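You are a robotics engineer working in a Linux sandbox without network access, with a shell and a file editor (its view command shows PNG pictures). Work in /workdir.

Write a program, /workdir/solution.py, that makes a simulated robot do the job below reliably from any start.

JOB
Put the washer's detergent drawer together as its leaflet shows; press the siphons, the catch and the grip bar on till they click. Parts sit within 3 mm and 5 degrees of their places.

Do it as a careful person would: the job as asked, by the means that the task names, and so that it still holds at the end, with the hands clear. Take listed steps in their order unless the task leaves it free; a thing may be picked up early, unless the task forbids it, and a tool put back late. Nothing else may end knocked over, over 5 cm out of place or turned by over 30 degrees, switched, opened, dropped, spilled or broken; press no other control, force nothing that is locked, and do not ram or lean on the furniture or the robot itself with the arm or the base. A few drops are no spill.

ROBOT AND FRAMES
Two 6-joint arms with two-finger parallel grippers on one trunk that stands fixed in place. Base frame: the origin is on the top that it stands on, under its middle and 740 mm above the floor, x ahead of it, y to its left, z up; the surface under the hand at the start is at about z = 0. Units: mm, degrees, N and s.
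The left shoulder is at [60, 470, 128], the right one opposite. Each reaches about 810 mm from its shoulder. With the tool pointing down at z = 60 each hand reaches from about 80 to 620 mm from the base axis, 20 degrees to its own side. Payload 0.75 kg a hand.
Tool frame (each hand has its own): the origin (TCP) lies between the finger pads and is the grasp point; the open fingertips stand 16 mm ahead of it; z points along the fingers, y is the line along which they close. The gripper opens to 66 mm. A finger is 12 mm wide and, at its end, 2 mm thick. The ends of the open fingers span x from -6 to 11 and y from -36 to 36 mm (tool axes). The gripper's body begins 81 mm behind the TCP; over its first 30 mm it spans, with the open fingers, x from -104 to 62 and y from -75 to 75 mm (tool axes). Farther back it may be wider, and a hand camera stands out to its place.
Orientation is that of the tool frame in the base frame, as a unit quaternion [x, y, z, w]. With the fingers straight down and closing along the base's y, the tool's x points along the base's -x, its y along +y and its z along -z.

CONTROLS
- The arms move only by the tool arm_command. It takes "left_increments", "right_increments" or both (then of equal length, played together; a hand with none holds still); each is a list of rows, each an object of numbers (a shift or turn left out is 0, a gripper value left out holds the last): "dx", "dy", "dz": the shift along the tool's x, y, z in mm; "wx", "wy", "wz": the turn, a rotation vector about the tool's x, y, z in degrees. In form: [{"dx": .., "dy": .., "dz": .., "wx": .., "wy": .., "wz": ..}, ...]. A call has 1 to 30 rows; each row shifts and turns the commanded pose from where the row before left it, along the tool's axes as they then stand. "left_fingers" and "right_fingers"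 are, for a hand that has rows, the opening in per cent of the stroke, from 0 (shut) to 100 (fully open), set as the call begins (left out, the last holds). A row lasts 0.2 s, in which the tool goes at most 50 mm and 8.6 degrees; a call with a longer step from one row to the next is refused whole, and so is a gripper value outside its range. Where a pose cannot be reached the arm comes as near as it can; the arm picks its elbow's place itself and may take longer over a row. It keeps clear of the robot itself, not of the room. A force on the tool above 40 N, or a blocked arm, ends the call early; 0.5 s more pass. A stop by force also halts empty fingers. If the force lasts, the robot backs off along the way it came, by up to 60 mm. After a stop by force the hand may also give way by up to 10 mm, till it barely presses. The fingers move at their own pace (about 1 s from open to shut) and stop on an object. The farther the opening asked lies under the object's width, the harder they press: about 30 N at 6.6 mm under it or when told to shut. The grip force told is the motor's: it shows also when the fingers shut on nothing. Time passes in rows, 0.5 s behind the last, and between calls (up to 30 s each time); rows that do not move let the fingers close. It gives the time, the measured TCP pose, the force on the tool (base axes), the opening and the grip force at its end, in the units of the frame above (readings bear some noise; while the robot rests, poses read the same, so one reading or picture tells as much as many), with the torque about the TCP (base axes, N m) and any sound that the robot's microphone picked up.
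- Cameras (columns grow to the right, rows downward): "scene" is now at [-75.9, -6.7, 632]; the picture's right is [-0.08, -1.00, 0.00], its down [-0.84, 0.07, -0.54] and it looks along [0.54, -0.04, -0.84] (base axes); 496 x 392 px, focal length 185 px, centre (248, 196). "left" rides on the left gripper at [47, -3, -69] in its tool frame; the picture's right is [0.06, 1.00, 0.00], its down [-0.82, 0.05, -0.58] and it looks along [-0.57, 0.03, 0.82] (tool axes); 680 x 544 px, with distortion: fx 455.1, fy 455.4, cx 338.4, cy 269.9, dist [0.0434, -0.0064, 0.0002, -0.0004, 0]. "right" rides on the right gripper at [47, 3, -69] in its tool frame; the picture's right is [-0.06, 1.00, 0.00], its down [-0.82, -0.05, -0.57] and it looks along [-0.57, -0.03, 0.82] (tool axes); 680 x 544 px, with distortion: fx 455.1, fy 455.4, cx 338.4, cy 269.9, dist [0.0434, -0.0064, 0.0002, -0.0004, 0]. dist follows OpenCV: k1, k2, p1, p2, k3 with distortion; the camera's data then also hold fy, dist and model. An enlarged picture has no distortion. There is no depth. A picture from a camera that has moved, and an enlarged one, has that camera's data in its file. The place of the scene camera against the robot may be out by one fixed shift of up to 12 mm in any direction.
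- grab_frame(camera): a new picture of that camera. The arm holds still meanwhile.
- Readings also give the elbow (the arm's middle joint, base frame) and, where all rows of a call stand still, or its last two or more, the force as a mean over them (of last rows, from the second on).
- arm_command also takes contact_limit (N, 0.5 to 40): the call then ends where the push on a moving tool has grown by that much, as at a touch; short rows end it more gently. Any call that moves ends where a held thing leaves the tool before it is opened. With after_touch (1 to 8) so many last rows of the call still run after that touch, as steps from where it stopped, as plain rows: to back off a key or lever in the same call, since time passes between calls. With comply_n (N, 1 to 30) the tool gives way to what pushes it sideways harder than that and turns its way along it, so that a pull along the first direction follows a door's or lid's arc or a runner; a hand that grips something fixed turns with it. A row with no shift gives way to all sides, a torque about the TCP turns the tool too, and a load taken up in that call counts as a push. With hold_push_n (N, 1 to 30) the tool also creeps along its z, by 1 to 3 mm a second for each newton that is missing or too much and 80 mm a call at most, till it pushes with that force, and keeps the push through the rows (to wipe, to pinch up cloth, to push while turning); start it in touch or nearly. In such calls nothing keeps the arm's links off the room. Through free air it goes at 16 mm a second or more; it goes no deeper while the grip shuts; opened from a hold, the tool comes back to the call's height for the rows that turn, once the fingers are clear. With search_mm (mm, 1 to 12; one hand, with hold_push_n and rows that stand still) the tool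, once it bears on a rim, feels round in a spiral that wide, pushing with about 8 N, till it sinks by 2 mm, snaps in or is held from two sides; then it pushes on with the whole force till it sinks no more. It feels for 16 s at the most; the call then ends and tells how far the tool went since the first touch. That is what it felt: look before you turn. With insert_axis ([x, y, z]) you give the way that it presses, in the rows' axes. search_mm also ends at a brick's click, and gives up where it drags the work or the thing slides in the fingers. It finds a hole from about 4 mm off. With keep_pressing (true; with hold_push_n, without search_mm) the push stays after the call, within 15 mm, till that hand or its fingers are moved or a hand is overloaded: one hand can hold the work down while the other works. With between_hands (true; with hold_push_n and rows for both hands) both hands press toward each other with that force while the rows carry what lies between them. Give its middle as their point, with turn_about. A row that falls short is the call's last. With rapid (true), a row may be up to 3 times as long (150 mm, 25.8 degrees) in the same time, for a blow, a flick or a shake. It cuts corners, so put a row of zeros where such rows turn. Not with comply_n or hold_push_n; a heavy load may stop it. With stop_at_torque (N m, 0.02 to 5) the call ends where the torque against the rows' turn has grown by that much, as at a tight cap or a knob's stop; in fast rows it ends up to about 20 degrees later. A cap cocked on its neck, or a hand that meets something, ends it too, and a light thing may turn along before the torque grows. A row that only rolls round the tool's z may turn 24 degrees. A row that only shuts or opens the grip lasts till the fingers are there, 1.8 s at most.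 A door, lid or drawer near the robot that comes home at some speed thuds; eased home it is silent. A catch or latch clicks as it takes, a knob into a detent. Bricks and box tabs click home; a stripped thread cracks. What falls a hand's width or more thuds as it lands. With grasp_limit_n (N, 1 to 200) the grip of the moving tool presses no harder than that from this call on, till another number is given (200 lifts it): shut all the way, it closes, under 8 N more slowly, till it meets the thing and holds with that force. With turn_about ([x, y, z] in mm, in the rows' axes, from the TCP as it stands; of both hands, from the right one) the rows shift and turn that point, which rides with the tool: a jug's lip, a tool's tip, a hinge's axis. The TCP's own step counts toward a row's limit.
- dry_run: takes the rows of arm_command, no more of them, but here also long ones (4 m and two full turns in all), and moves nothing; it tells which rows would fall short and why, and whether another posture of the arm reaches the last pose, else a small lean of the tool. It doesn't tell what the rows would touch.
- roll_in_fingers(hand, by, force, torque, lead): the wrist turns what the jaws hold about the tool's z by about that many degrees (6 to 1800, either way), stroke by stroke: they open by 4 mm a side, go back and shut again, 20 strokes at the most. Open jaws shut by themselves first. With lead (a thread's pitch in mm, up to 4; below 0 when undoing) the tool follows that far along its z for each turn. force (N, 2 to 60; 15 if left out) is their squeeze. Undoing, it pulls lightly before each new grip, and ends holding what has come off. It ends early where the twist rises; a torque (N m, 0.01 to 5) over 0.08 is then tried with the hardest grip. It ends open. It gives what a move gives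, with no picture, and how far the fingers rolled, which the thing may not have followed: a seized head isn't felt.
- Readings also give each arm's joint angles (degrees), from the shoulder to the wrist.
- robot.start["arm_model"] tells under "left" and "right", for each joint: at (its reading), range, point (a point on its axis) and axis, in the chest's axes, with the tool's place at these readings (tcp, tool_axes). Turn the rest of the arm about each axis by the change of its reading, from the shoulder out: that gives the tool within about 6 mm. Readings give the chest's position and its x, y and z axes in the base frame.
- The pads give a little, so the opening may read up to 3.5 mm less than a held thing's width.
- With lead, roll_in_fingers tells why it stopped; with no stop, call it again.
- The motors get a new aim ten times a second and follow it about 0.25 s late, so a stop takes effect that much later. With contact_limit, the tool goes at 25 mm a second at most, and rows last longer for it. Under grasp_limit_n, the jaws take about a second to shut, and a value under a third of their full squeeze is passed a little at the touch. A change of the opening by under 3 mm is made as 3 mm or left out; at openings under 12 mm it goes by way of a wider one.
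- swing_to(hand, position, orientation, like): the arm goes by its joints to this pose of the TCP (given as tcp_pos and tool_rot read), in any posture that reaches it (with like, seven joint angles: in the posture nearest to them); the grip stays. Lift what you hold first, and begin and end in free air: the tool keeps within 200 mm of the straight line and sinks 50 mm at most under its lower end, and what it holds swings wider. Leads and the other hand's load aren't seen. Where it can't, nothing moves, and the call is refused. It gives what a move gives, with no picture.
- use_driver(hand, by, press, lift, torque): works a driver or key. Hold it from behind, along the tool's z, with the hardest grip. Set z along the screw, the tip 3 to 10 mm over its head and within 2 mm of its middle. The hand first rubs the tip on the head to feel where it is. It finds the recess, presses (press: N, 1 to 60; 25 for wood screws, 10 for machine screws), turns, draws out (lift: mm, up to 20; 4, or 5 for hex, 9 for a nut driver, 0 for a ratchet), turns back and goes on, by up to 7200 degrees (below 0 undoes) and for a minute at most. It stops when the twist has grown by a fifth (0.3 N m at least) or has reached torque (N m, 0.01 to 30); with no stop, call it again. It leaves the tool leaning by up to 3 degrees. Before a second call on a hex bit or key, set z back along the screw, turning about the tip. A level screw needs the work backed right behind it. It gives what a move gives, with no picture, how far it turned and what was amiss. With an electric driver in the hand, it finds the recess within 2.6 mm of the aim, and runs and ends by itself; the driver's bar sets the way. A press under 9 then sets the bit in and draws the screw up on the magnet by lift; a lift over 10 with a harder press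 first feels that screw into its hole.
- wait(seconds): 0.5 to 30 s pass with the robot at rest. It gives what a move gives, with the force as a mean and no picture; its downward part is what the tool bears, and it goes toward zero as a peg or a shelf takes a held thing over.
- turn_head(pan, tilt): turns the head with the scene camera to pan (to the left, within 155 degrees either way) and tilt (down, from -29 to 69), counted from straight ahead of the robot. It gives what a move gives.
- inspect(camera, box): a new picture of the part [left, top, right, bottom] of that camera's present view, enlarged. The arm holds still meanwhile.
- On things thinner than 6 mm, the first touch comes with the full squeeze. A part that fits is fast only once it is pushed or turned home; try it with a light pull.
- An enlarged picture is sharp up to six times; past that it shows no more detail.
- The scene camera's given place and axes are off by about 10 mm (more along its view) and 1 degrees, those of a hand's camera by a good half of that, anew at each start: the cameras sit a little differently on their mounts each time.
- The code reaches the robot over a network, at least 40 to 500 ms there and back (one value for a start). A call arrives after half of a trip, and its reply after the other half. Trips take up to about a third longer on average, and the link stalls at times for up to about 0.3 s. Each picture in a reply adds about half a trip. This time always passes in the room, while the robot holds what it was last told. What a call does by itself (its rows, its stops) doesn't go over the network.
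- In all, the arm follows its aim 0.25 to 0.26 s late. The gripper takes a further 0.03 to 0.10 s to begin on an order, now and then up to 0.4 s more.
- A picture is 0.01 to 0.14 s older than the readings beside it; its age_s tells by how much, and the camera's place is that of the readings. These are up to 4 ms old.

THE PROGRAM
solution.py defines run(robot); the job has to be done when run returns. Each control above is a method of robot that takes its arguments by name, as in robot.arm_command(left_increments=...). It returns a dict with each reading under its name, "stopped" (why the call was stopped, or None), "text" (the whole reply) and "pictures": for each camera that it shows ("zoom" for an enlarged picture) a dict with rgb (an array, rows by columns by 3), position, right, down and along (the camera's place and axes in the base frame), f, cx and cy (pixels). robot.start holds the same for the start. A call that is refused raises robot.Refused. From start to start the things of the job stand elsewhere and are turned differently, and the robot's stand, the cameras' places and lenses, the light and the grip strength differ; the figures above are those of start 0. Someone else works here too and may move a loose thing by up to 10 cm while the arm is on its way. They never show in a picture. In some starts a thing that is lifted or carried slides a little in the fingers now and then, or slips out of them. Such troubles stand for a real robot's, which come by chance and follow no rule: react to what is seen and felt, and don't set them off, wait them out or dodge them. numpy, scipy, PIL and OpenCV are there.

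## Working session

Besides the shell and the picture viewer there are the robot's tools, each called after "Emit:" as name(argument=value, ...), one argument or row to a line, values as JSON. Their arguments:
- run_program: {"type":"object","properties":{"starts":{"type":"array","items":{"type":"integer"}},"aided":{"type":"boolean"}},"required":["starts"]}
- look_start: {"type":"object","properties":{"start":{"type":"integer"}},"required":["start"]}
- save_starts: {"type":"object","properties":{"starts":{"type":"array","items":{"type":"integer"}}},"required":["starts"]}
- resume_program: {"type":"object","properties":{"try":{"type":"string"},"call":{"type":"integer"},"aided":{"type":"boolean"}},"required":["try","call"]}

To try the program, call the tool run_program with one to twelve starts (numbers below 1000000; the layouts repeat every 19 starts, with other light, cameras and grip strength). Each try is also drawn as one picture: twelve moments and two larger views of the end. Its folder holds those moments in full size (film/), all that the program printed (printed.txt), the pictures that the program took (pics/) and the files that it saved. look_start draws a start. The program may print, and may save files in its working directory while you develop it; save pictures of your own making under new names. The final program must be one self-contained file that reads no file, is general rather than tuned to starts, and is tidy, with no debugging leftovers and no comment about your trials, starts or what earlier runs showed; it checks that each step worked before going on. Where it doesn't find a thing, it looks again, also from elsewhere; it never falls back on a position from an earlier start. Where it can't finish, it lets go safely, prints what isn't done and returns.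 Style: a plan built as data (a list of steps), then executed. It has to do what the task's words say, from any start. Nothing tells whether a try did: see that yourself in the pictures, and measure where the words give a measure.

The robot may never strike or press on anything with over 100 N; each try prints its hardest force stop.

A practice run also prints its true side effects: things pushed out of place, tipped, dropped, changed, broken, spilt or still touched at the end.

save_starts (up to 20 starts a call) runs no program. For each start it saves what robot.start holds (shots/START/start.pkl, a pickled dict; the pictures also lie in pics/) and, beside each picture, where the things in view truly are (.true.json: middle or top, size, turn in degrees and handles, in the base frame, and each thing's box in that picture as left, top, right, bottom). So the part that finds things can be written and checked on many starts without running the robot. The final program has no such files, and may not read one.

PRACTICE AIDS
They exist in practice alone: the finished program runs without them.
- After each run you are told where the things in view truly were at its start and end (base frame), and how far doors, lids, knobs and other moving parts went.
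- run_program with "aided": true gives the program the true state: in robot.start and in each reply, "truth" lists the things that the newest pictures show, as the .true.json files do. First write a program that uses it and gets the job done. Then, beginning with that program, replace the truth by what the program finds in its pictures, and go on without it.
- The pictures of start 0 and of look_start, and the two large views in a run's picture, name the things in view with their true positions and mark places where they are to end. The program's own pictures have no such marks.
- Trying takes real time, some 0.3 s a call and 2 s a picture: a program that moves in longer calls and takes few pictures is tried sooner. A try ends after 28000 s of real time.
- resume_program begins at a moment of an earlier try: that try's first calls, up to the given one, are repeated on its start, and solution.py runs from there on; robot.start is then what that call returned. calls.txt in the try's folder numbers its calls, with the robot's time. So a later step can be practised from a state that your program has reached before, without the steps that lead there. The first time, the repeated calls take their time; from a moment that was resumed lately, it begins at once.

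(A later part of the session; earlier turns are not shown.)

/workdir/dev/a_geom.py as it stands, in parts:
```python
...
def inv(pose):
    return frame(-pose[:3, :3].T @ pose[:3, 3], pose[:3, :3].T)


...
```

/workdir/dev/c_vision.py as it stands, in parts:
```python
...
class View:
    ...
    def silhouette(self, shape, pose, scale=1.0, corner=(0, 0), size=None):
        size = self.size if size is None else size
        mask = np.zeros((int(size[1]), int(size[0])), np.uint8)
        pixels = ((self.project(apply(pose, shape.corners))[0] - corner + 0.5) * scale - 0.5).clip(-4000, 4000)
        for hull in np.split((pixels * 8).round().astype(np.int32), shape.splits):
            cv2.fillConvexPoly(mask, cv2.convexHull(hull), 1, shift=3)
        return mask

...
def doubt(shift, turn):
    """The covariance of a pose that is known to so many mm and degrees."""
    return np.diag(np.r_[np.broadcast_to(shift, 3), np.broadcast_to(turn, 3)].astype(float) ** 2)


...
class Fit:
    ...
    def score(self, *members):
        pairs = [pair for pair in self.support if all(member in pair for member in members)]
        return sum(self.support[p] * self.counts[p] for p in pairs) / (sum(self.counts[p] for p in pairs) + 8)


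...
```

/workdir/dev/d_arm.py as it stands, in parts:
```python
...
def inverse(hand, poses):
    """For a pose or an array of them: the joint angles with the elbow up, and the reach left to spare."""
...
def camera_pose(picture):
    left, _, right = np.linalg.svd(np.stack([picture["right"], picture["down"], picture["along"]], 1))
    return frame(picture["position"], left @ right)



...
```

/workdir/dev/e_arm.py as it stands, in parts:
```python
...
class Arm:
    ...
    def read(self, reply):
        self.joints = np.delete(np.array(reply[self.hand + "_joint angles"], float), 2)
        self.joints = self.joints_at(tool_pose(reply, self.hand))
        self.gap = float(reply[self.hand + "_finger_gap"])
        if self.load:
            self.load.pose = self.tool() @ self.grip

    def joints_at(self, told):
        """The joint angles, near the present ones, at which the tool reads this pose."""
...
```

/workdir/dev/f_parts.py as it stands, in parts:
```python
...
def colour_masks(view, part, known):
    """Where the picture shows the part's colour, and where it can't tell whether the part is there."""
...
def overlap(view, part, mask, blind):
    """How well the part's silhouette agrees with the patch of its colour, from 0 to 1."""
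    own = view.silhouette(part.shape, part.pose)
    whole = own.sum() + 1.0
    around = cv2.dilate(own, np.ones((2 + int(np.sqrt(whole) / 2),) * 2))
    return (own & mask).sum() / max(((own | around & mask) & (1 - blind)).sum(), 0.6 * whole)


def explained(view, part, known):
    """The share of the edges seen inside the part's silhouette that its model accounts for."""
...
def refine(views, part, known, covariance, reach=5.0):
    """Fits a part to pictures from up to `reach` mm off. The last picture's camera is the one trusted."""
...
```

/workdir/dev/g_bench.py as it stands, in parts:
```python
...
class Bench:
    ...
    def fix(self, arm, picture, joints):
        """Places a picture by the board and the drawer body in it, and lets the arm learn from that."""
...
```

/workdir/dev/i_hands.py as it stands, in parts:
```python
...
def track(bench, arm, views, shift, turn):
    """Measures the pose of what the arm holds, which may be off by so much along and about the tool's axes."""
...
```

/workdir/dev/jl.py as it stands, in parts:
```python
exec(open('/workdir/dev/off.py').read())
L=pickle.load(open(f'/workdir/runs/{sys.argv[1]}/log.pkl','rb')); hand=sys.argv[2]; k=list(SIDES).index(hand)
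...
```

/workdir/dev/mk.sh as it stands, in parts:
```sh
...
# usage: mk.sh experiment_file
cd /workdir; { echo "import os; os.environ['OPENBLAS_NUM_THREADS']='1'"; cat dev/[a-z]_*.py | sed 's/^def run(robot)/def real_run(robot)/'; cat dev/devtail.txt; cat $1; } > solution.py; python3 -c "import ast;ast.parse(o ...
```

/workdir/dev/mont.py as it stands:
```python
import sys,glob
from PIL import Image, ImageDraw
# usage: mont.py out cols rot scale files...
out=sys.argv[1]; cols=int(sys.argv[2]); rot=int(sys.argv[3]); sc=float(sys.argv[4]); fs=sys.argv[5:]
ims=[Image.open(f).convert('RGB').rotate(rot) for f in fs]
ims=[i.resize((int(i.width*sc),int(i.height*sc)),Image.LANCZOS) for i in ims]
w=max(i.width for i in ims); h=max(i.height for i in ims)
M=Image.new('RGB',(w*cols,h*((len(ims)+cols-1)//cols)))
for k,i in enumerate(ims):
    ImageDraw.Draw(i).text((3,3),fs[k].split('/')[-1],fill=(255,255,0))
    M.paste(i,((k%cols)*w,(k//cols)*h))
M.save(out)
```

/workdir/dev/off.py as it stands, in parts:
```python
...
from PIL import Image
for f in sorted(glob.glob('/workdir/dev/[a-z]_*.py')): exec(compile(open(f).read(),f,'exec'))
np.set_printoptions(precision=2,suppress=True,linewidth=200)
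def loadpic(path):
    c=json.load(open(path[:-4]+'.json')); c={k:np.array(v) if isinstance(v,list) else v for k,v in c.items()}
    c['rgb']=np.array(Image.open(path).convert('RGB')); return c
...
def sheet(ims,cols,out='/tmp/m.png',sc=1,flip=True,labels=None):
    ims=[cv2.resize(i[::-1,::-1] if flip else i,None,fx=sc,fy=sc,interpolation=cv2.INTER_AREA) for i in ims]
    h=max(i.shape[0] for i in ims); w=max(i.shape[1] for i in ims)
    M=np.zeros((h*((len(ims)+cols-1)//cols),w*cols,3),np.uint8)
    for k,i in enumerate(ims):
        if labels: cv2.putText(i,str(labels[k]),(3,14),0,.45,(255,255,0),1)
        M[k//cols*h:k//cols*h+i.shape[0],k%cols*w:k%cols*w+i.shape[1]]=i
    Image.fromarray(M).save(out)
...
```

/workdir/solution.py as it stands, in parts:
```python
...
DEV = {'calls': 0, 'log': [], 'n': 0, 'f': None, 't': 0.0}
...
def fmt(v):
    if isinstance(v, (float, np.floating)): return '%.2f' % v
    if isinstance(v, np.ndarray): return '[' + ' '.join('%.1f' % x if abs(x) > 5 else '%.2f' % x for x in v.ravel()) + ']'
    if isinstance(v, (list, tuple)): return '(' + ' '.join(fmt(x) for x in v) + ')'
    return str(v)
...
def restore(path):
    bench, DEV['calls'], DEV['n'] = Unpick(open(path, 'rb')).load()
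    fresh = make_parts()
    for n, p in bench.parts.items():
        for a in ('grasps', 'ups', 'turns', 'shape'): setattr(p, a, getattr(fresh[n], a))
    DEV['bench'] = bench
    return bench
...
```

```bash
cd /workdir; grep -n "STEP liquid" -A200 runs/027_start1/dev.txt | grep "  at\|retry\|plan" | cut -c1-150 | head -50; for s in 0 2 3; do echo == $s;  grep -n "STEP liquid" -A200 runs/027_start$s/dev.txt | grep "  at\|retry\|plan\|check\|STEP" | cut -c1-150 | head -30; done; python3 dev/mont.py /tmp/m.png 2 0 1.1 runs/027_start7/v046_track.jpg runs/027_start7/v051_track.jpg runs/027_start7/v055_track.jpg runs/027_start7/v069_track.jpg
```

```text
68-[86 228s] plan part=liquid flap hand=left final=True leans=(19.98 20.00) width=3 joints=[60.1 29.8 79.3 -16.4 64.5 -109.3]
79-[107 280s]   at miss=[0.53 0.39 -49.6 0.54 0.07 -49.3] pressed=7.21 force=0.00
82-[109 287s]   at miss=[0.52 0.36 -46.0 0.53 0.25 -45.9] pressed=7.23 force=8.00
85-[111 294s]   at miss=[0.31 0.69 -45.4 0.31 0.76 -45.8] pressed=10.15 force=13.20
88-[113 301s]   at miss=[0.48 0.84 -45.5 0.48 0.86 -45.8] pressed=11.50 force=13.70
91-[115 308s]   at miss=[0.80 1.11 -45.8 0.79 1.26 -46.0] pressed=12.46 force=8.30
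94-[117 316s]   at miss=[0.74 0.16 -45.8 0.75 0.01 -46.0] pressed=13.44 force=5.60
95-[117 316s] retry 
98-[119 318s]   at miss=[2.74 -1.85 -56.9 2.75 -2.11 -56.5] pressed=-17.08 force=5.60
101-[122 323s]   at miss=[0.86 1.21 -51.9 0.86 1.10 -51.6] pressed=9.86 force=5.60
104-[124 330s]   at miss=[-2.10 0.39 -49.6 -2.11 0.61 -49.9] pressed=11.19 force=4.80
107-[126 337s]   at miss=[-2.80 0.76 -46.9 -2.73 0.94 -50.1] pressed=13.05 force=6.90
110-[128 344s]   at miss=[-3.10 0.69 -43.4 -2.75 0.85 -50.2] pressed=14.59 force=4.00
113-[130 351s]   at miss=[-3.32 0.97 -42.6 -2.85 0.83 -50.3] pressed=17.11 force=8.40
116-[132 358s]   at miss=[-4.70 1.24 -37.9 -3.47 0.89 -50.4] pressed=17.79 force=12.60
119-[134 366s]   at miss=[-5.9 1.20 -33.9 -3.60 1.56 -50.9] pressed=17.53 force=7.10
120-[134 366s] retry 
123-[136 369s]   at miss=[-5.5 1.24 -58.8 -3.26 1.86 -75.7] pressed=-15.35 force=7.10
126-[139 377s]   at miss=[-0.35 0.07 -52.7 -0.37 0.35 -53.0] pressed=8.85 force=7.10
129-[141 385s]   at miss=[-2.43 0.61 -46.2 -2.31 1.19 -50.5] pressed=7.37 force=6.70
132-[143 392s]   at miss=[-1.92 -0.34 -47.8 -1.87 -0.30 -50.4] pressed=11.52 force=2.10
135-[145 399s]   at miss=[-2.55 0.17 -45.4 -2.35 -0.04 -50.4] pressed=13.54 force=4.10
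138-[147 406s]   at miss=[-3.40 0.67 -43.3 -2.99 0.24 -50.3] pressed=15.85 force=6.00
141-[149 413s]   at miss=[-4.60 1.50 -38.2 -3.38 1.40 -50.7] pressed=15.45 force=6.90
144-[151 420s]   at miss=[-6.5 1.70 -32.9 -3.90 2.00 -51.2] pressed=14.83 force=6.30
145-[151 420s] retry 
148-[153 424s]   at miss=[-6.5 1.66 -60.2 -3.98 2.62 -78.4] pressed=1.95 force=6.30
== 0
60:[79 210s] STEP liquid flap
65-[83 220s] plan part=liquid flap hand=left final=True leans=(19.88 20.00) width=3 joints=[61.1 30.0 78.7 -18.4 64.1 -109.2]
76-[105 276s]   at miss=[0.43 0.23 -49.8 0.41 0.67 -49.9] pressed=8.17 force=0.00
79-[107 283s]   at miss=[0.13 -1.01 -44.7 0.12 -0.74 -44.4] pressed=6.22 force=2.80
82-[109 290s]   at miss=[0.59 -0.23 -39.4 0.60 -0.31 -39.2] pressed=4.54 force=2.60
85-[111 296s]   at miss=[0.09 0.27 -4.06 0.12 -0.15 -3.42] pressed=8.97 force=3.00
88-[113 299s]   at miss=[-1.12 1.13 -0.68 -1.11 0.95 -0.23] pressed=9.86 force=10.70
91-[119 308s] v053_check score=0.88 off=[1.19 -0.99 0.27 -0.20 0.15 -0.10]
92-[119 308s] v054_check 
94-[121 319s] STEP short divider
99-[125 330s] plan part=short divider hand=left final=True leans=(39.94 40.00) width=3 joints=[71.4 44.8 59.4 -40.0 68.7 -93.0]
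110-[147 394s]   at miss=[0.19 0.79 -53.5 0.20 0.54 -53.7] pressed=2.67 force=0.00
113-[149 402s]   at miss=[-0.15 -1.24 -44.1 -0.17 -0.87 -44.0] pressed=-3.61 force=1.00
116-[151 409s]   at miss=[0.53 -0.64 -43.1 0.54 -0.95 -43.1] pressed=-0.93 force=1.40
119-[153 416s]   at miss=[-0.47 0.08 -41.6 -0.47 0.08 -41.6] pressed=1.08 force=1.00
122-[155 423s]   at miss=[-1.02 -0.02 -37.1 -1.02 -0.03 -37.2] pressed=-0.05 force=-2.10
125-[157 428s]   at miss=[-0.97 0.78 -7.6 -0.98 0.98 -7.6] pressed=8.79 force=3.10
128-[159 432s]   at miss=[-0.54 0.36 -0.19 -0.55 0.63 -0.18] pressed=9.41 force=3.90
140-    f.check()
142-  File "solution.py", line 1881, in check
== 2
65:[83 202s] STEP liquid flap
70-[87 212s] plan part=liquid flap hand=left final=True leans=(9.95 10.00) width=3 joints=[58.5 31.4 74.5 -8.3 67.4 -119.9]
81-[108 258s]   at miss=[0.31 0.11 -52.2 0.31 0.10 -52.2] pressed=2.26 force=0.00
84-[110 265s]   at miss=[0.65 1.58 -46.9 0.65 1.66 -47.0] pressed=0.22 force=3.70
87-[112 272s]   at miss=[0.41 -0.45 -44.9 0.41 -0.33 -44.8] pressed=1.54 force=0.80
90-[114 278s]   at miss=[0.38 0.82 -43.9 0.40 0.40 -43.9] pressed=4.23 force=-0.80
93-[116 285s]   at miss=[-1.01 0.06 -40.1 -1.01 0.05 -40.4] pressed=3.92 force=2.20
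96-[118 290s]   at miss=[-1.30 0.07 -2.93 -1.32 0.53 -2.90] pressed=7.94 force=4.30
99-[120 292s]   at miss=[-0.87 -0.16 0.19 -0.88 0.22 0.43] pressed=8.33 force=10.70
102-[126 301s] v058_check score=0.85 off=[1.19 0.05 -0.11 -0.26 0.17 -0.40]
103-[126 301s] v059_check 
105-[128 312s] STEP short divider
== 3
62:[80 221s] STEP liquid flap
67-[84 233s] plan part=liquid flap hand=left final=True leans=(30.00 30.00) width=3 joints=[67.8 36.4 71.1 -30.3 63.8 -105.0]
78-[107 293s]   at miss=[2.07 -1.14 -49.9 2.10 -1.69 -49.3] pressed=9.19 force=0.00
81-[109 300s]   at miss=[0.80 -2.52 -41.3 0.84 -3.09 -40.4] pressed=4.53 force=3.00
84-[111 306s]   at miss=[0.19 -1.75 -3.85 0.21 -2.20 -3.42] pressed=9.90 force=3.40
87-[113 309s]   at miss=[-0.07 -1.03 2.07 -0.08 -0.75 2.30] pressed=8.45 force=7.60
90-[119 319s] v052_check score=0.67 off=[1.05 -0.72 -1.89 -0.22 0.46 -0.67]
91-[119 319s] v053_check 
93-[121 331s] STEP short divider
98-[125 342s] plan part=short divider hand=left final=True leans=(60.13 60.00) width=3 joints=[77.9 57.3 46.2 -63.1 73.1 91.9]
109-[145 397s]   at miss=[0.66 -0.30 -51.2 0.67 -0.52 -50.8] pressed=4.97 force=0.00
112-[147 404s]   at miss=[-0.54 -0.49 -48.3 -0.55 -0.42 -48.3] pressed=5.97 force=1.20
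115-[149 412s]   at miss=[0.27 -0.40 -42.3 0.26 -0.19 -42.2] pressed=3.38 force=-0.30
118-[151 419s]   at miss=[-0.14 0.44 -42.3 -0.14 0.36 -42.3] pressed=6.78 force=0.00
121-[153 426s]   at miss=[0.23 -0.04 -34.7 0.24 -0.24 -34.8] pressed=0.69 force=0.20
124-[155 431s]   at miss=[-1.47 0.04 -8.4 -1.47 0.09 -8.7] pressed=10.11 force=2.20
127-[157 435s]   at miss=[-1.71 0.57 -0.34 -1.70 0.47 -0.53] pressed=11.57 force=3.40
138-    f.check()
140-  File "solution.py", line 1880, in check
```

View /tmp/m.png

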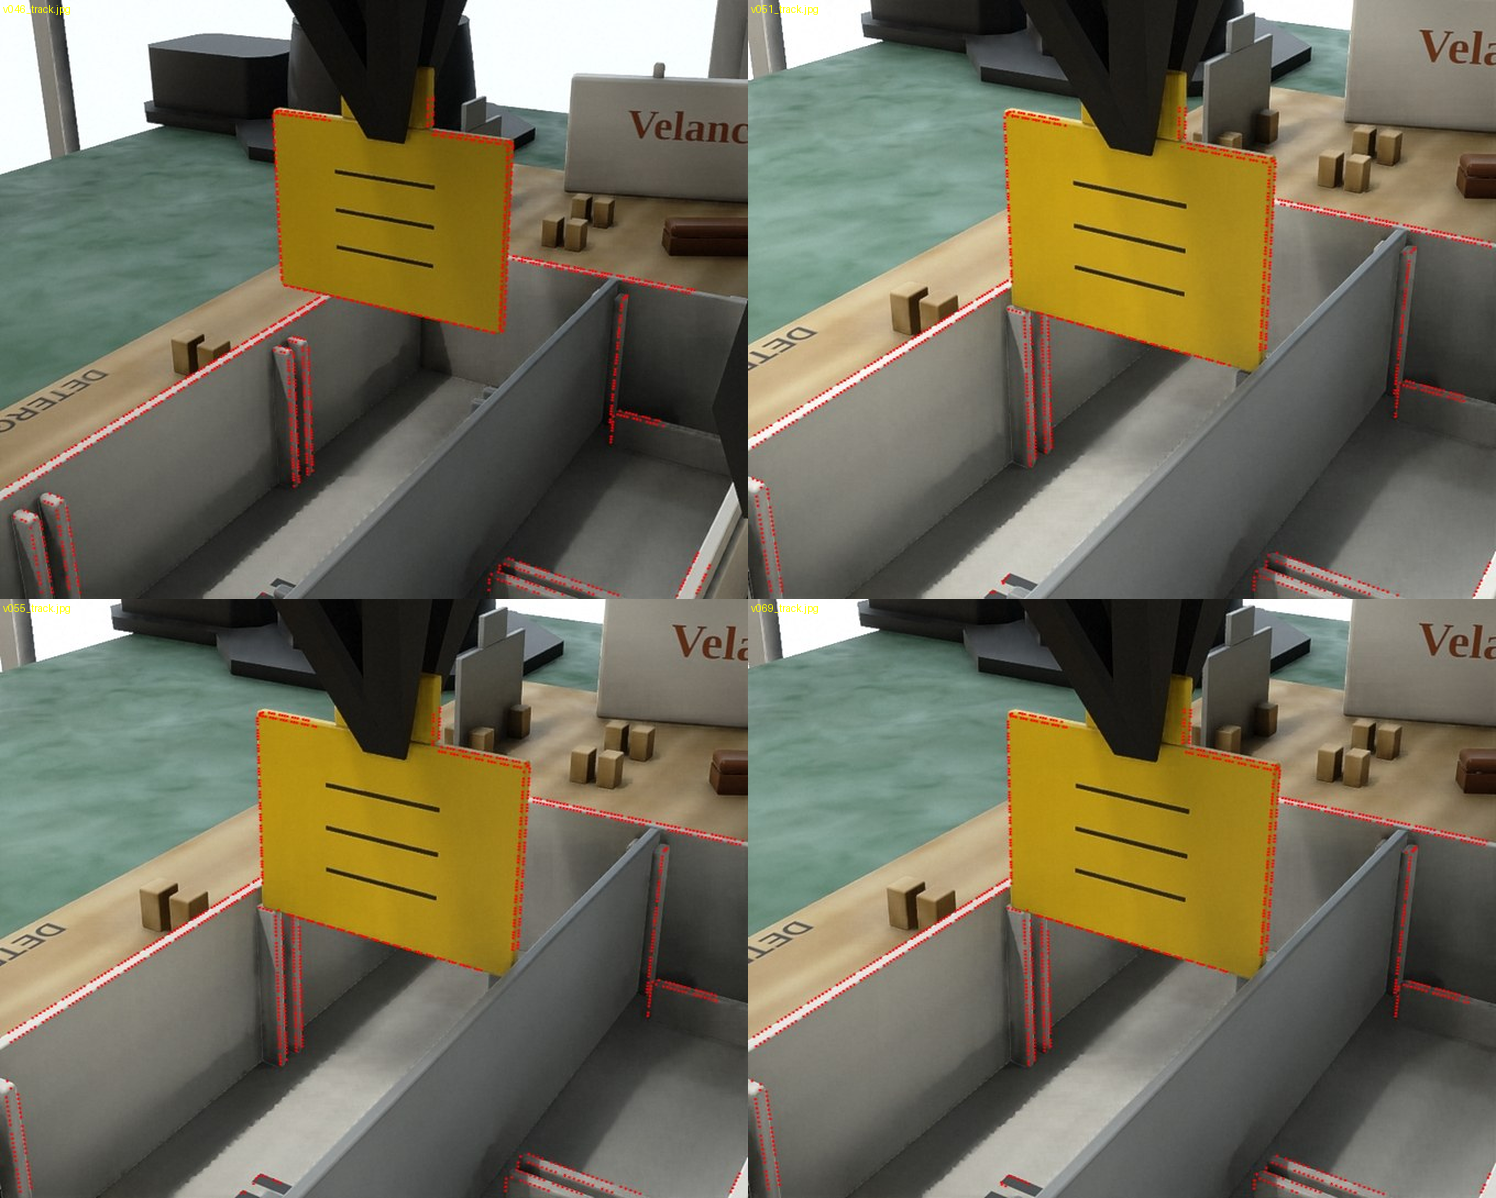

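```bash
cd /workdir; python3 - <<'EOF'
import json
for s in (0,1,2,3,5,7):
    d={}
    for c in ['scene','left','right']:
        for t in json.load(open(f'shots/{s}/pics/000_{c}.true.json'))['things']: d[t['name']]=t
    print(s,{k:v['size'] for k,v in d.items() if 'flap' in k or 'divider' in k or 'body' in k})
EOF
ls runs/027_start7/pics | grep png | tr '\n' ' '; sed -n 70,74p runs/027_start7/dev.txt; sed -n 73,78p runs/027_start1/dev.txt;  sed -n 95,104p runs/027_start7/calls.txt | cut -c1-150
python3 - <<'EOF'
from PIL import Image
a=Image.open('/workdir/runs/027_start7/v047_track.jpg').crop((210,60,510,340)).resize((900,840),Image.LANCZOS)
import glob
f=[x for x in sorted(glob.glob('/workdir/runs/027_start1/v*track.jpg'))]
print(f[:14])
EOF
```

```text
0 {'long divider': [253.0, 9.0, 48.0], 'short divider': [65.0, 3.0, 62.0], 'liquid flap': [65.0, 3.0, 62.0], 'drawer body': [267.0, 132.0, 52.0]}
1 {'long divider': [253.0, 9.0, 48.0], 'short divider': [65.0, 3.0, 62.0], 'liquid flap': [65.0, 3.0, 62.0], 'drawer body': [267.0, 132.0, 52.0]}
2 {'long divider': [253.0, 9.0, 48.0], 'short divider': [65.0, 3.0, 62.0], 'liquid flap': [65.0, 3.0, 62.0], 'drawer body': [267.0, 132.0, 52.0]}
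3 {'long divider': [253.0, 9.0, 48.0], 'short divider': [65.0, 3.0, 62.0], 'liquid flap': [65.0, 3.0, 62.0], 'drawer body': [267.0, 132.0, 52.0]}
5 {'long divider': [253.0, 9.0, 48.0], 'short divider': [65.0, 3.0, 62.0], 'liquid flap': [65.0, 3.0, 62.0], 'drawer body': [267.0, 132.0, 52.0]}
7 {'long divider': [253.0, 9.0, 48.0], 'short divider': [65.0, 3.0, 62.0], 'liquid flap': [65.0, 3.0, 62.0], 'drawer body': [267.0, 132.0, 52.0]}
000_left.png 000_right.png 000_scene.png 009_scene.png 011_zoom.png 014_zoom.png 017_zoom.png 020_zoom.png 022_zoom.png 025_zoom.png 028_zoom.png 031_zoom.png 035_zoom.png 038_zoom.png 041_zoom.png 044_zoom.png 047_zoom.png 050_zoom.png 053_zoom.png 056_zoom.png 060_zoom.png 063_zoom.png 066_zoom.png 084_zoom.png 087_zoom.png 091_zoom.png 093_zoom.png 096_zoom.png 098_zoom.png 100_zoom.png 106_zoom.png 107_zoom.png 111_zoom.png 114_zoom.png 117_zoom.png 129_zoom.png 131_zoom.png 135_zoom.png 137_zoom.png 140_zoom.png 142_zoom.png 144_zoom.png 147_zoom.png 149_zoom.png 151_zoom.png 154_zoom.png 157_zoom.png 159_zoom.png 162_zoom.png 164_zoom.png 166_zoom.png 169_zoom.png 171_zoom.png 173_zoom.png 176_zoom.png 178_zoom.png 180_zoom.png 183_zoom.png 185_zoom.png 187_zoom.png 190_zoom.png 193_zoom.png 195_zoom.png 197_zoom.png 199_zoom.png 202_zoom.png 204_zoom.png 206_zoom.png 208_zoom.png 211_zoom.png 214_zoom.png 216_zoom.png 218_zoom.png 220_zoom.png 223_zoom.png 225_zoom.png 227_zoom.png 229_zoom.png 232_zoom.png 234_zoom.png 236_zoom.png 238_zoom.png [99 259s] sight score=0.73 off=[0.22 -0.13 -0.76 -0.01 -0.13 0.00] body=[0.12 -0.07 -0.05]
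[99 259s] v046_track score=0.83 moved=[-2.45 4.66 -3.29 0.72 0.28 0.82]
[101 261s] sight score=0.73 off=[0.14 0.00 -0.77 -0.02 -0.13 0.00] body=[0.00 0.00 -0.00]
[101 261s] v047_track score=0.83 moved=[-0.21 0.36 -0.10 -0.13 0.06 0.15]
[104 265s] sight score=0.75 off=[0.00 0.01 0.08 0.01 -0.00 -0.00] body=[-0.09 0.02 0.03]
[102 273s] sight score=0.74 off=[-0.45 -1.15 1.29 -0.11 -0.23 0.02] body=[1.49 2.94 -0.06]
[102 273s] v047_track score=0.86 moved=[-2.02 -1.45 2.32 -0.45 -0.36 0.11]
[104 275s] sight score=0.76 off=[-0.36 -0.88 1.71 -0.10 -0.24 0.04] body=[0.00 -0.00 -0.00]
[104 275s] v048_track score=0.88 moved=[-0.16 -0.09 0.04 0.03 -0.02 -0.02]
[107 280s] sight score=0.75 off=[-0.01 -0.00 0.01 0.00 0.00 -0.00] body=[0.09 0.27 -0.01]
[107 280s] v049_track score=0.85 moved=[0.10 -0.02 0.28 -0.01 0.06 0.10]
95 249.0 s arm_command
96 250.9 s arm_command
97 252.4 s arm_command
98 258.9 s arm_command
99 259.1 s inspect
100 260.8 s arm_command
101 261.0 s inspect
102 262.7 s arm_command
103 264.6 s arm_command
104 264.8 s inspect
['/workdir/runs/027_start1/v031_track.jpg', '/workdir/runs/027_start1/v032_track.jpg', '/workdir/runs/027_start1/v033_track.jpg', '/workdir/runs/027_start1/v034_track.jpg', '/workdir/runs/027_start1/v035_track.jpg', '/workdir/runs/027_start1/v036_track.jpg', '/workdir/runs/027_start1/v037_track.jpg', '/workdir/runs/027_start1/v038_track.jpg', '/workdir/runs/027_start1/v047_track.jpg', '/workdir/runs/027_start1/v048_track.jpg', '/workdir/runs/027_start1/v049_track.jpg', '/workdir/runs/027_start1/v050_track.jpg', '/workdir/runs/027_start1/v051_track.jpg', '/workdir/runs/027_start1/v052_track.jpg']
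```

```bash
cd /workdir; python3 - <<'EOF'
from PIL import Image
a=Image.open('/workdir/runs/027_start7/v047_track.jpg').crop((220,70,500,330)).resize((840,780),Image.LANCZOS)
b=Image.open('/workdir/runs/027_start1/v048_track.jpg')
M=Image.new('RGB',(840+850,780)); M.paste(a,(0,0)); M.paste(b.resize((850,680),Image.LANCZOS),(840,0)); M.save('/tmp/m.png')
EOF
cat runs/027_start7/pics/135_zoom.json; cat runs/027_start7/pics/000_right.json; cat dev/bundle.py | head -60
```

```text
{"position": [439.1, -179.3, 189.2], "right": [-0.8554, -0.5179, 0.0085], "down": [-0.1624, 0.2838, 0.945], "along": [-0.4918, 0.807, -0.327], "f": 996.9, "cx": 325.5, "cy": 279.9, "age_s": 0.032}{"position": [235.6, -212.7, 365.9], "right": [0.057, 0.9984, -0.0057], "down": [0.8224, -0.0437, 0.5672], "along": [0.566, -0.0369, -0.8236], "f": 455.1, "cx": 338.4, "cy": 269.9, "fy": 455.4, "dist": [0.0434, -0.0064, 0.0002, -0.0004, 0], "model": "radial", "age_s": 0.03}exec(open('/workdir/dev/a_geom.py').read()); exec(open('/workdir/dev/v0.py').read())
def group(ids,D):
    pics=[Pic(D%i) for i in ids]; G=[]
    for p in pics:
        if G and norm(G[-1][0].read[:3,3]-p.read[:3,3])<5: G[-1].append(p)
        else: G.append([p])
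    return G
def pts_for(shape,base,eye):
    """points of `shape` with the topology of `base`"""
    rows=shape.raw_creases(); shape.creases=rows[base.mask]
    p,r,t,o=shape.edges(eye); return p+r
import builtins
_spread=spread; _ring=ring; COUNTS=[]; MODE=['free']; POS=[0]
def spread(low,high,spacing):
    c=max(1,int(round((high-low)/spacing)))
    if MODE[0]=='rec': COUNTS.append(c)
    if MODE[0]=='play': c=COUNTS[POS[0]]; POS[0]+=1
    return low+(np.arange(c)+.5)*(high-low)/c
def ring(radius,z,x=0.,y=0.,spacing=.8):
    n=4*int(2+np.pi*radius/spacing/2)
    if MODE[0]=='rec': COUNTS.append(n)
    if MODE[0]=='play': n=COUNTS[POS[0]]; POS[0]+=1
    a=np.linspace(0,2*np.pi,n,endpoint=False); out=np.stack([np.cos(a),np.sin(a),0*a],1)
    return out*radius+[x,y,z],np.cross(UP,out)
def bundle(make,par,fixed,obs,sched=(10,8,6,5,4,3,3),sigma=2.0):
    """obs: list of [pic,T] with T the part's pose in that pic's world"""
    names=[n for n in par if n not in fixed]
    for reach in sched:
        H=np.eye(len(names))*(reach/3/sigma)**2; g=np.zeros(len(names)); keep=[]; tot=[]
        base=make(par); rows=base.raw_creases(); mask=base.free_creases(rows)
        for ob in obs:
            pic,T=ob; eye=apply(inv(T),pic.T[:3,3])
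            def P_of(pp,mode):
                MODE[0]=mode; POS[0]=0
                if mode=='rec': COUNTS.clear()
                s=make(pp); s.creases=s.raw_creases()[mask]; p,r,t,o=s.edges(eye); MODE[0]='free'; return p+r,s
            P0,s0=P_of(par,'rec'); k,P,t,o=samples(pic,s0,T,4)
            if len(k)<20: continue
            W=apply(T,P); uv,n,e,s=match(pic,W,t@T[:3,:3].T,reach); piv=W.mean(0); J=jac(pic,W,n,piv)
            A=np.zeros((len(k),len(names)))
            for j,nm in enumerate(names):
                P1,_=P_of({**par,nm:par[nm]+1e-4},'play')
                if len(P1)==len(P0): A[:,j]=(J[:,:3]*(((P1-P0)[k]/1e-4)@T[:3,:3].T)).sum(1)
            w=s/(1+(e/(reach/3))**2); Hp=J.T@(J*w[:,None])+np.eye(6)*.05; X=J.T@(A*w[:,None]); gp=J.T@(w*e)
            H+=A.T@(A*w[:,None])-X.T@np.linalg.solve(Hp,X); g+=A.T@(w*e)-X.T@np.linalg.solve(Hp,gp)
            keep.append((ob,Hp,X,gp,piv)); tot.append((s*np.exp(-.5*e**2/1.5**2)).mean())
        d=np.linalg.solve(H,g)
        for nm,v in zip(names,d): par[nm]+=v
        for ob,Hp,X,gp,piv in keep: ob[1]=nudged(ob[1],np.linalg.solve(Hp,gp-X@d),piv)
    sd=np.sqrt(np.diag(np.linalg.inv(H)))
    print(' '.join(f'{n}={par[n]:.2f}'+('?' if s>.2 else '') for n,s in zip(names,sd))); print('scores',np.array(tot))
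    return par
```

View /tmp/m.png

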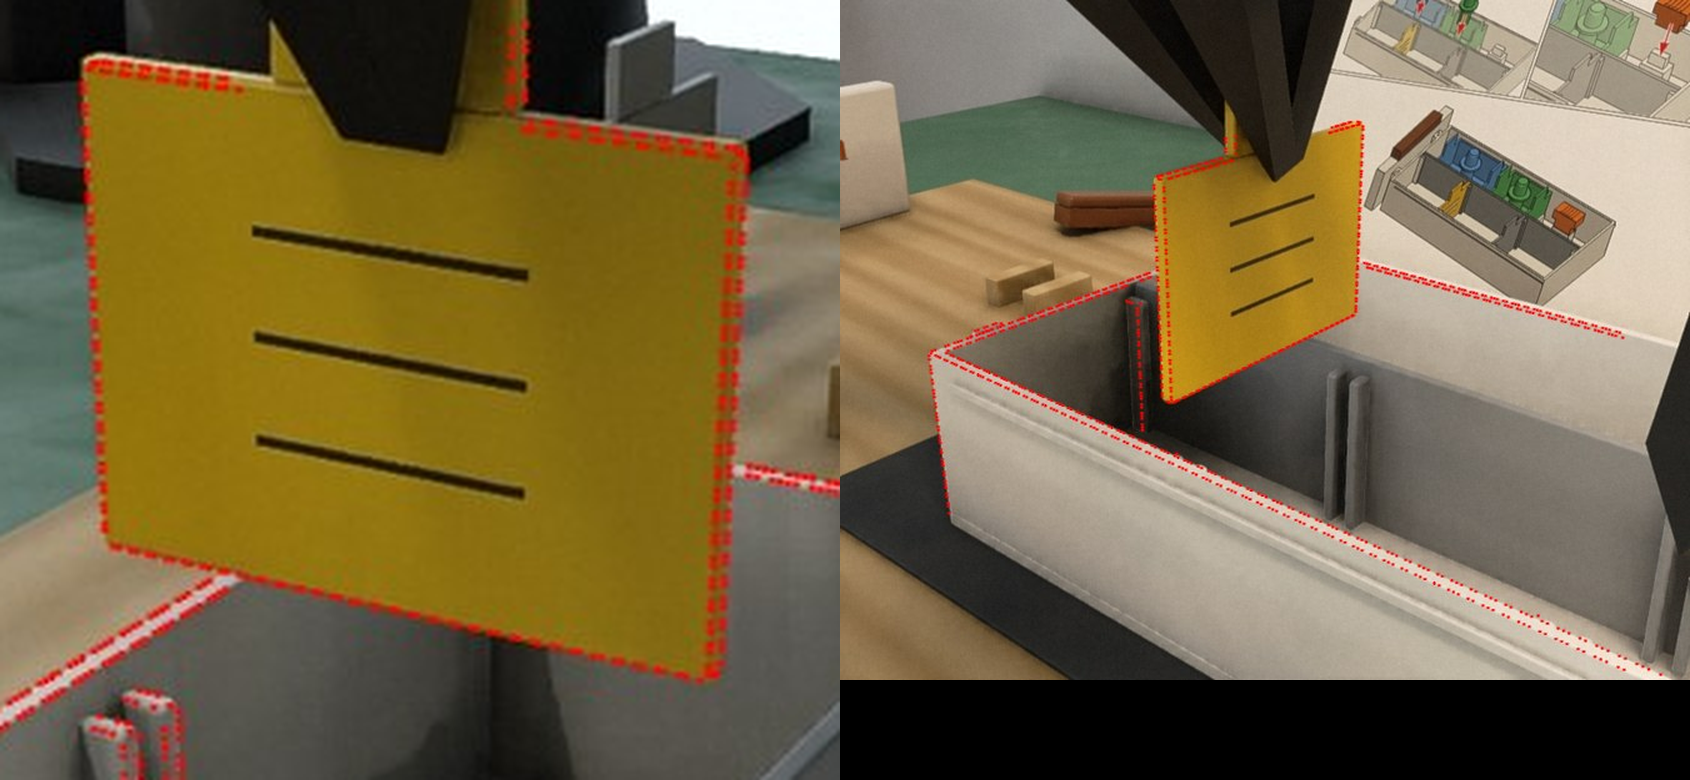

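```bash
cd /workdir; ls runs/027_start2/pics/*.png | tail -8; grep "locate" runs/027_start2/dev.txt | cut -c1-100; cat > /tmp/ck.py <<'EOF'
# offline: load a checkpoint
src="import os\n"+''.join(open(f).read() for f in sorted(__import__('glob').glob('/workdir/dev/[a-z]_*.py')))+open('/workdir/dev/devtail.txt').read()
exec(compile(src,'all','exec'))
exec(open('/workdir/dev/off.py').read().replace("for f in sorted(glob.glob('/workdir/dev/[a-z]_*.py')): exec(compile(open(f).read(),f,'exec'))",""))
DEV['robot']=None
def note(*a,**k): print(a[0],' '.join('%s=%s' % (x, fmt(y)) for x, y in k.items()))
def offview(b,arm,path):
    pic=loadpic(path); j=arm.joints_at(camera_pose(pic)@inv(arm.told_mount))
    arm.joints=inverse(arm.hand,camera_pose(pic)@inv(arm.told_mount))[0]; 
    return pic,arm.joints
EOF
cp /tmp/ck.py dev/ck.py
cat > /tmp/t.py <<'EOF'
exec(open('/workdir/dev/ck.py').read())
b=restore('/workdir/runs/027_start2/ck_liquid_flap.pkl'); arm=b.arms[0]; part=b.parts['short divider']; ims=[]
for p in sorted(glob.glob('/workdir/runs/027_start2/pics/*.png'))[-4:]:
    v=b.fix(arm,*offview(b,arm,p)); m=colour_masks(v,part,b.things)
    e=refine([v],part,b.things,doubt((8,8,3),(5,5,12))).score(part)
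    sil=v.silhouette(part.shape,part.pose)>0
    hsv=cv2.cvtColor(v.smooth,cv2.COLOR_RGB2HSV)[sil]
    print(p[-12:],e,overlap(v,part,*m),explained(v,part,b.things),np.percentile(hsv,[20,50,80],axis=0).T.ravel(),arm.balance)
    im=np.clip(v.smooth,0,255).astype(np.uint8); ims.append(im); ims.append(np.dstack([m[0]*255,sil*120,m[1]*120]).astype(np.uint8))
sheet(ims,4,sc=.6)
EOF
python3 /tmp/t.py
```

```text
runs/027_start2/pics/164_zoom.png
runs/027_start2/pics/168_zoom.png
runs/027_start2/pics/170_zoom.png
runs/027_start2/pics/172_zoom.png
runs/027_start2/pics/176_zoom.png
runs/027_start2/pics/178_zoom.png
runs/027_start2/pics/180_zoom.png
runs/027_start2/pics/183_zoom.png
[43 110s] v026_locate score=0.70 moved=[-0.19 -0.36 -0.07 0.06 -0.23 0.06] at=[-137.7 -0.36 32.9] ti
[45 116s] v028_locate score=0.65 moved=[-0.34 -0.46 -0.21 -0.06 0.08 -0.10] at=[-138.1 -0.82 32.7] t
[47 122s] v030_locate score=0.70 moved=[0.24 0.19 -0.13 -0.04 -0.20 0.04] at=[-137.8 -0.62 32.6] til
[85 205s] v044_locate score=0.72 moved=[0.66 0.18 -0.37 0.14 0.09 0.23] at=[-69.3 310.2 39.6] tilt=0
[87 212s] v046_locate score=0.72 moved=[-0.98 0.24 -0.06 -0.09 0.12 -0.14] at=[-70.3 310.4 39.6] til
[130 315s] v061_locate score=0.58 moved=[0.52 0.22 -0.41 0.08 -0.08 -0.02] at=[-129.5 310.2 39.6] ti
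[132 322s] v063_locate score=0.47 moved=[0.67 -2.10 -1.98 -1.13 -0.72 0.84] at=[-128.8 308.1 37.6] t
[137 336s] v067_locate score=0.59 moved=[1.34 0.44 -0.40 0.25 -0.13 0.09] at=[-129.3 310.3 39.3] til
[139 343s] v069_locate score=0.52 moved=[0.49 -2.27 -1.57 -1.25 -0.64 0.70] at=[-128.8 308.1 37.8] t
[144 358s] v073_locate score=0.59 moved=[-2.23 -0.04 1.25 -0.10 0.02 0.02] at=[-132.0 309.8 40.4] ti
[146 364s] v075_locate score=0.63 moved=[1.52 2.58 -1.49 1.10 0.45 -0.31] at=[-130.5 312.4 39.0] til
[148 370s] v077_locate score=0.59 moved=[0.81 -2.10 0.62 -1.21 -0.30 0.19] at=[-129.7 310.3 39.6] ti
    bench.locate(part)
  File "solution.py", line 1521, in locate
fix score=0.73 off=[-2.11 -0.38 -0.16 0.07 -0.14 0.21]
176_zoom.png 0.7451742147302529 0.8890618917866874 0.32355751751476935 [ 39.73 199.67 211.54   0.04   0.07   0.14  79.93  96.81 109.89] [0.93 0.98 1.14]
fix score=0.73 off=[0.44 0.33 -0.97 0.14 -0.03 -0.14]
178_zoom.png 0.7224415927932119 0.610608552631579 0.2966203774729099 [ 67.95 206.45 210.71   0.08   0.13   0.19  71.83  84.98  90.71] [0.93 0.98 1.14]
fix score=0.86 off=[-0.02 -0.30 0.51 -0.10 -0.08 -0.04]
180_zoom.png 0.49538498918645363 0.44466359850975234 0.43794153632301563 [35.97 39.43 43.62  0.15  0.24  0.38 51.02 64.64 74.52] [0.93 0.98 1.14]
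fix score=0.83 off=[-0.36 0.32 -0.13 -0.11 0.00 -0.08]
183_zoom.png 0.6927984689172586 0.5492084006462036 0.4391315620668883 [125.83 206.83 209.79   0.1    0.14   0.18  79.26  92.85  99.31] [0.93 0.98 1.14]
```

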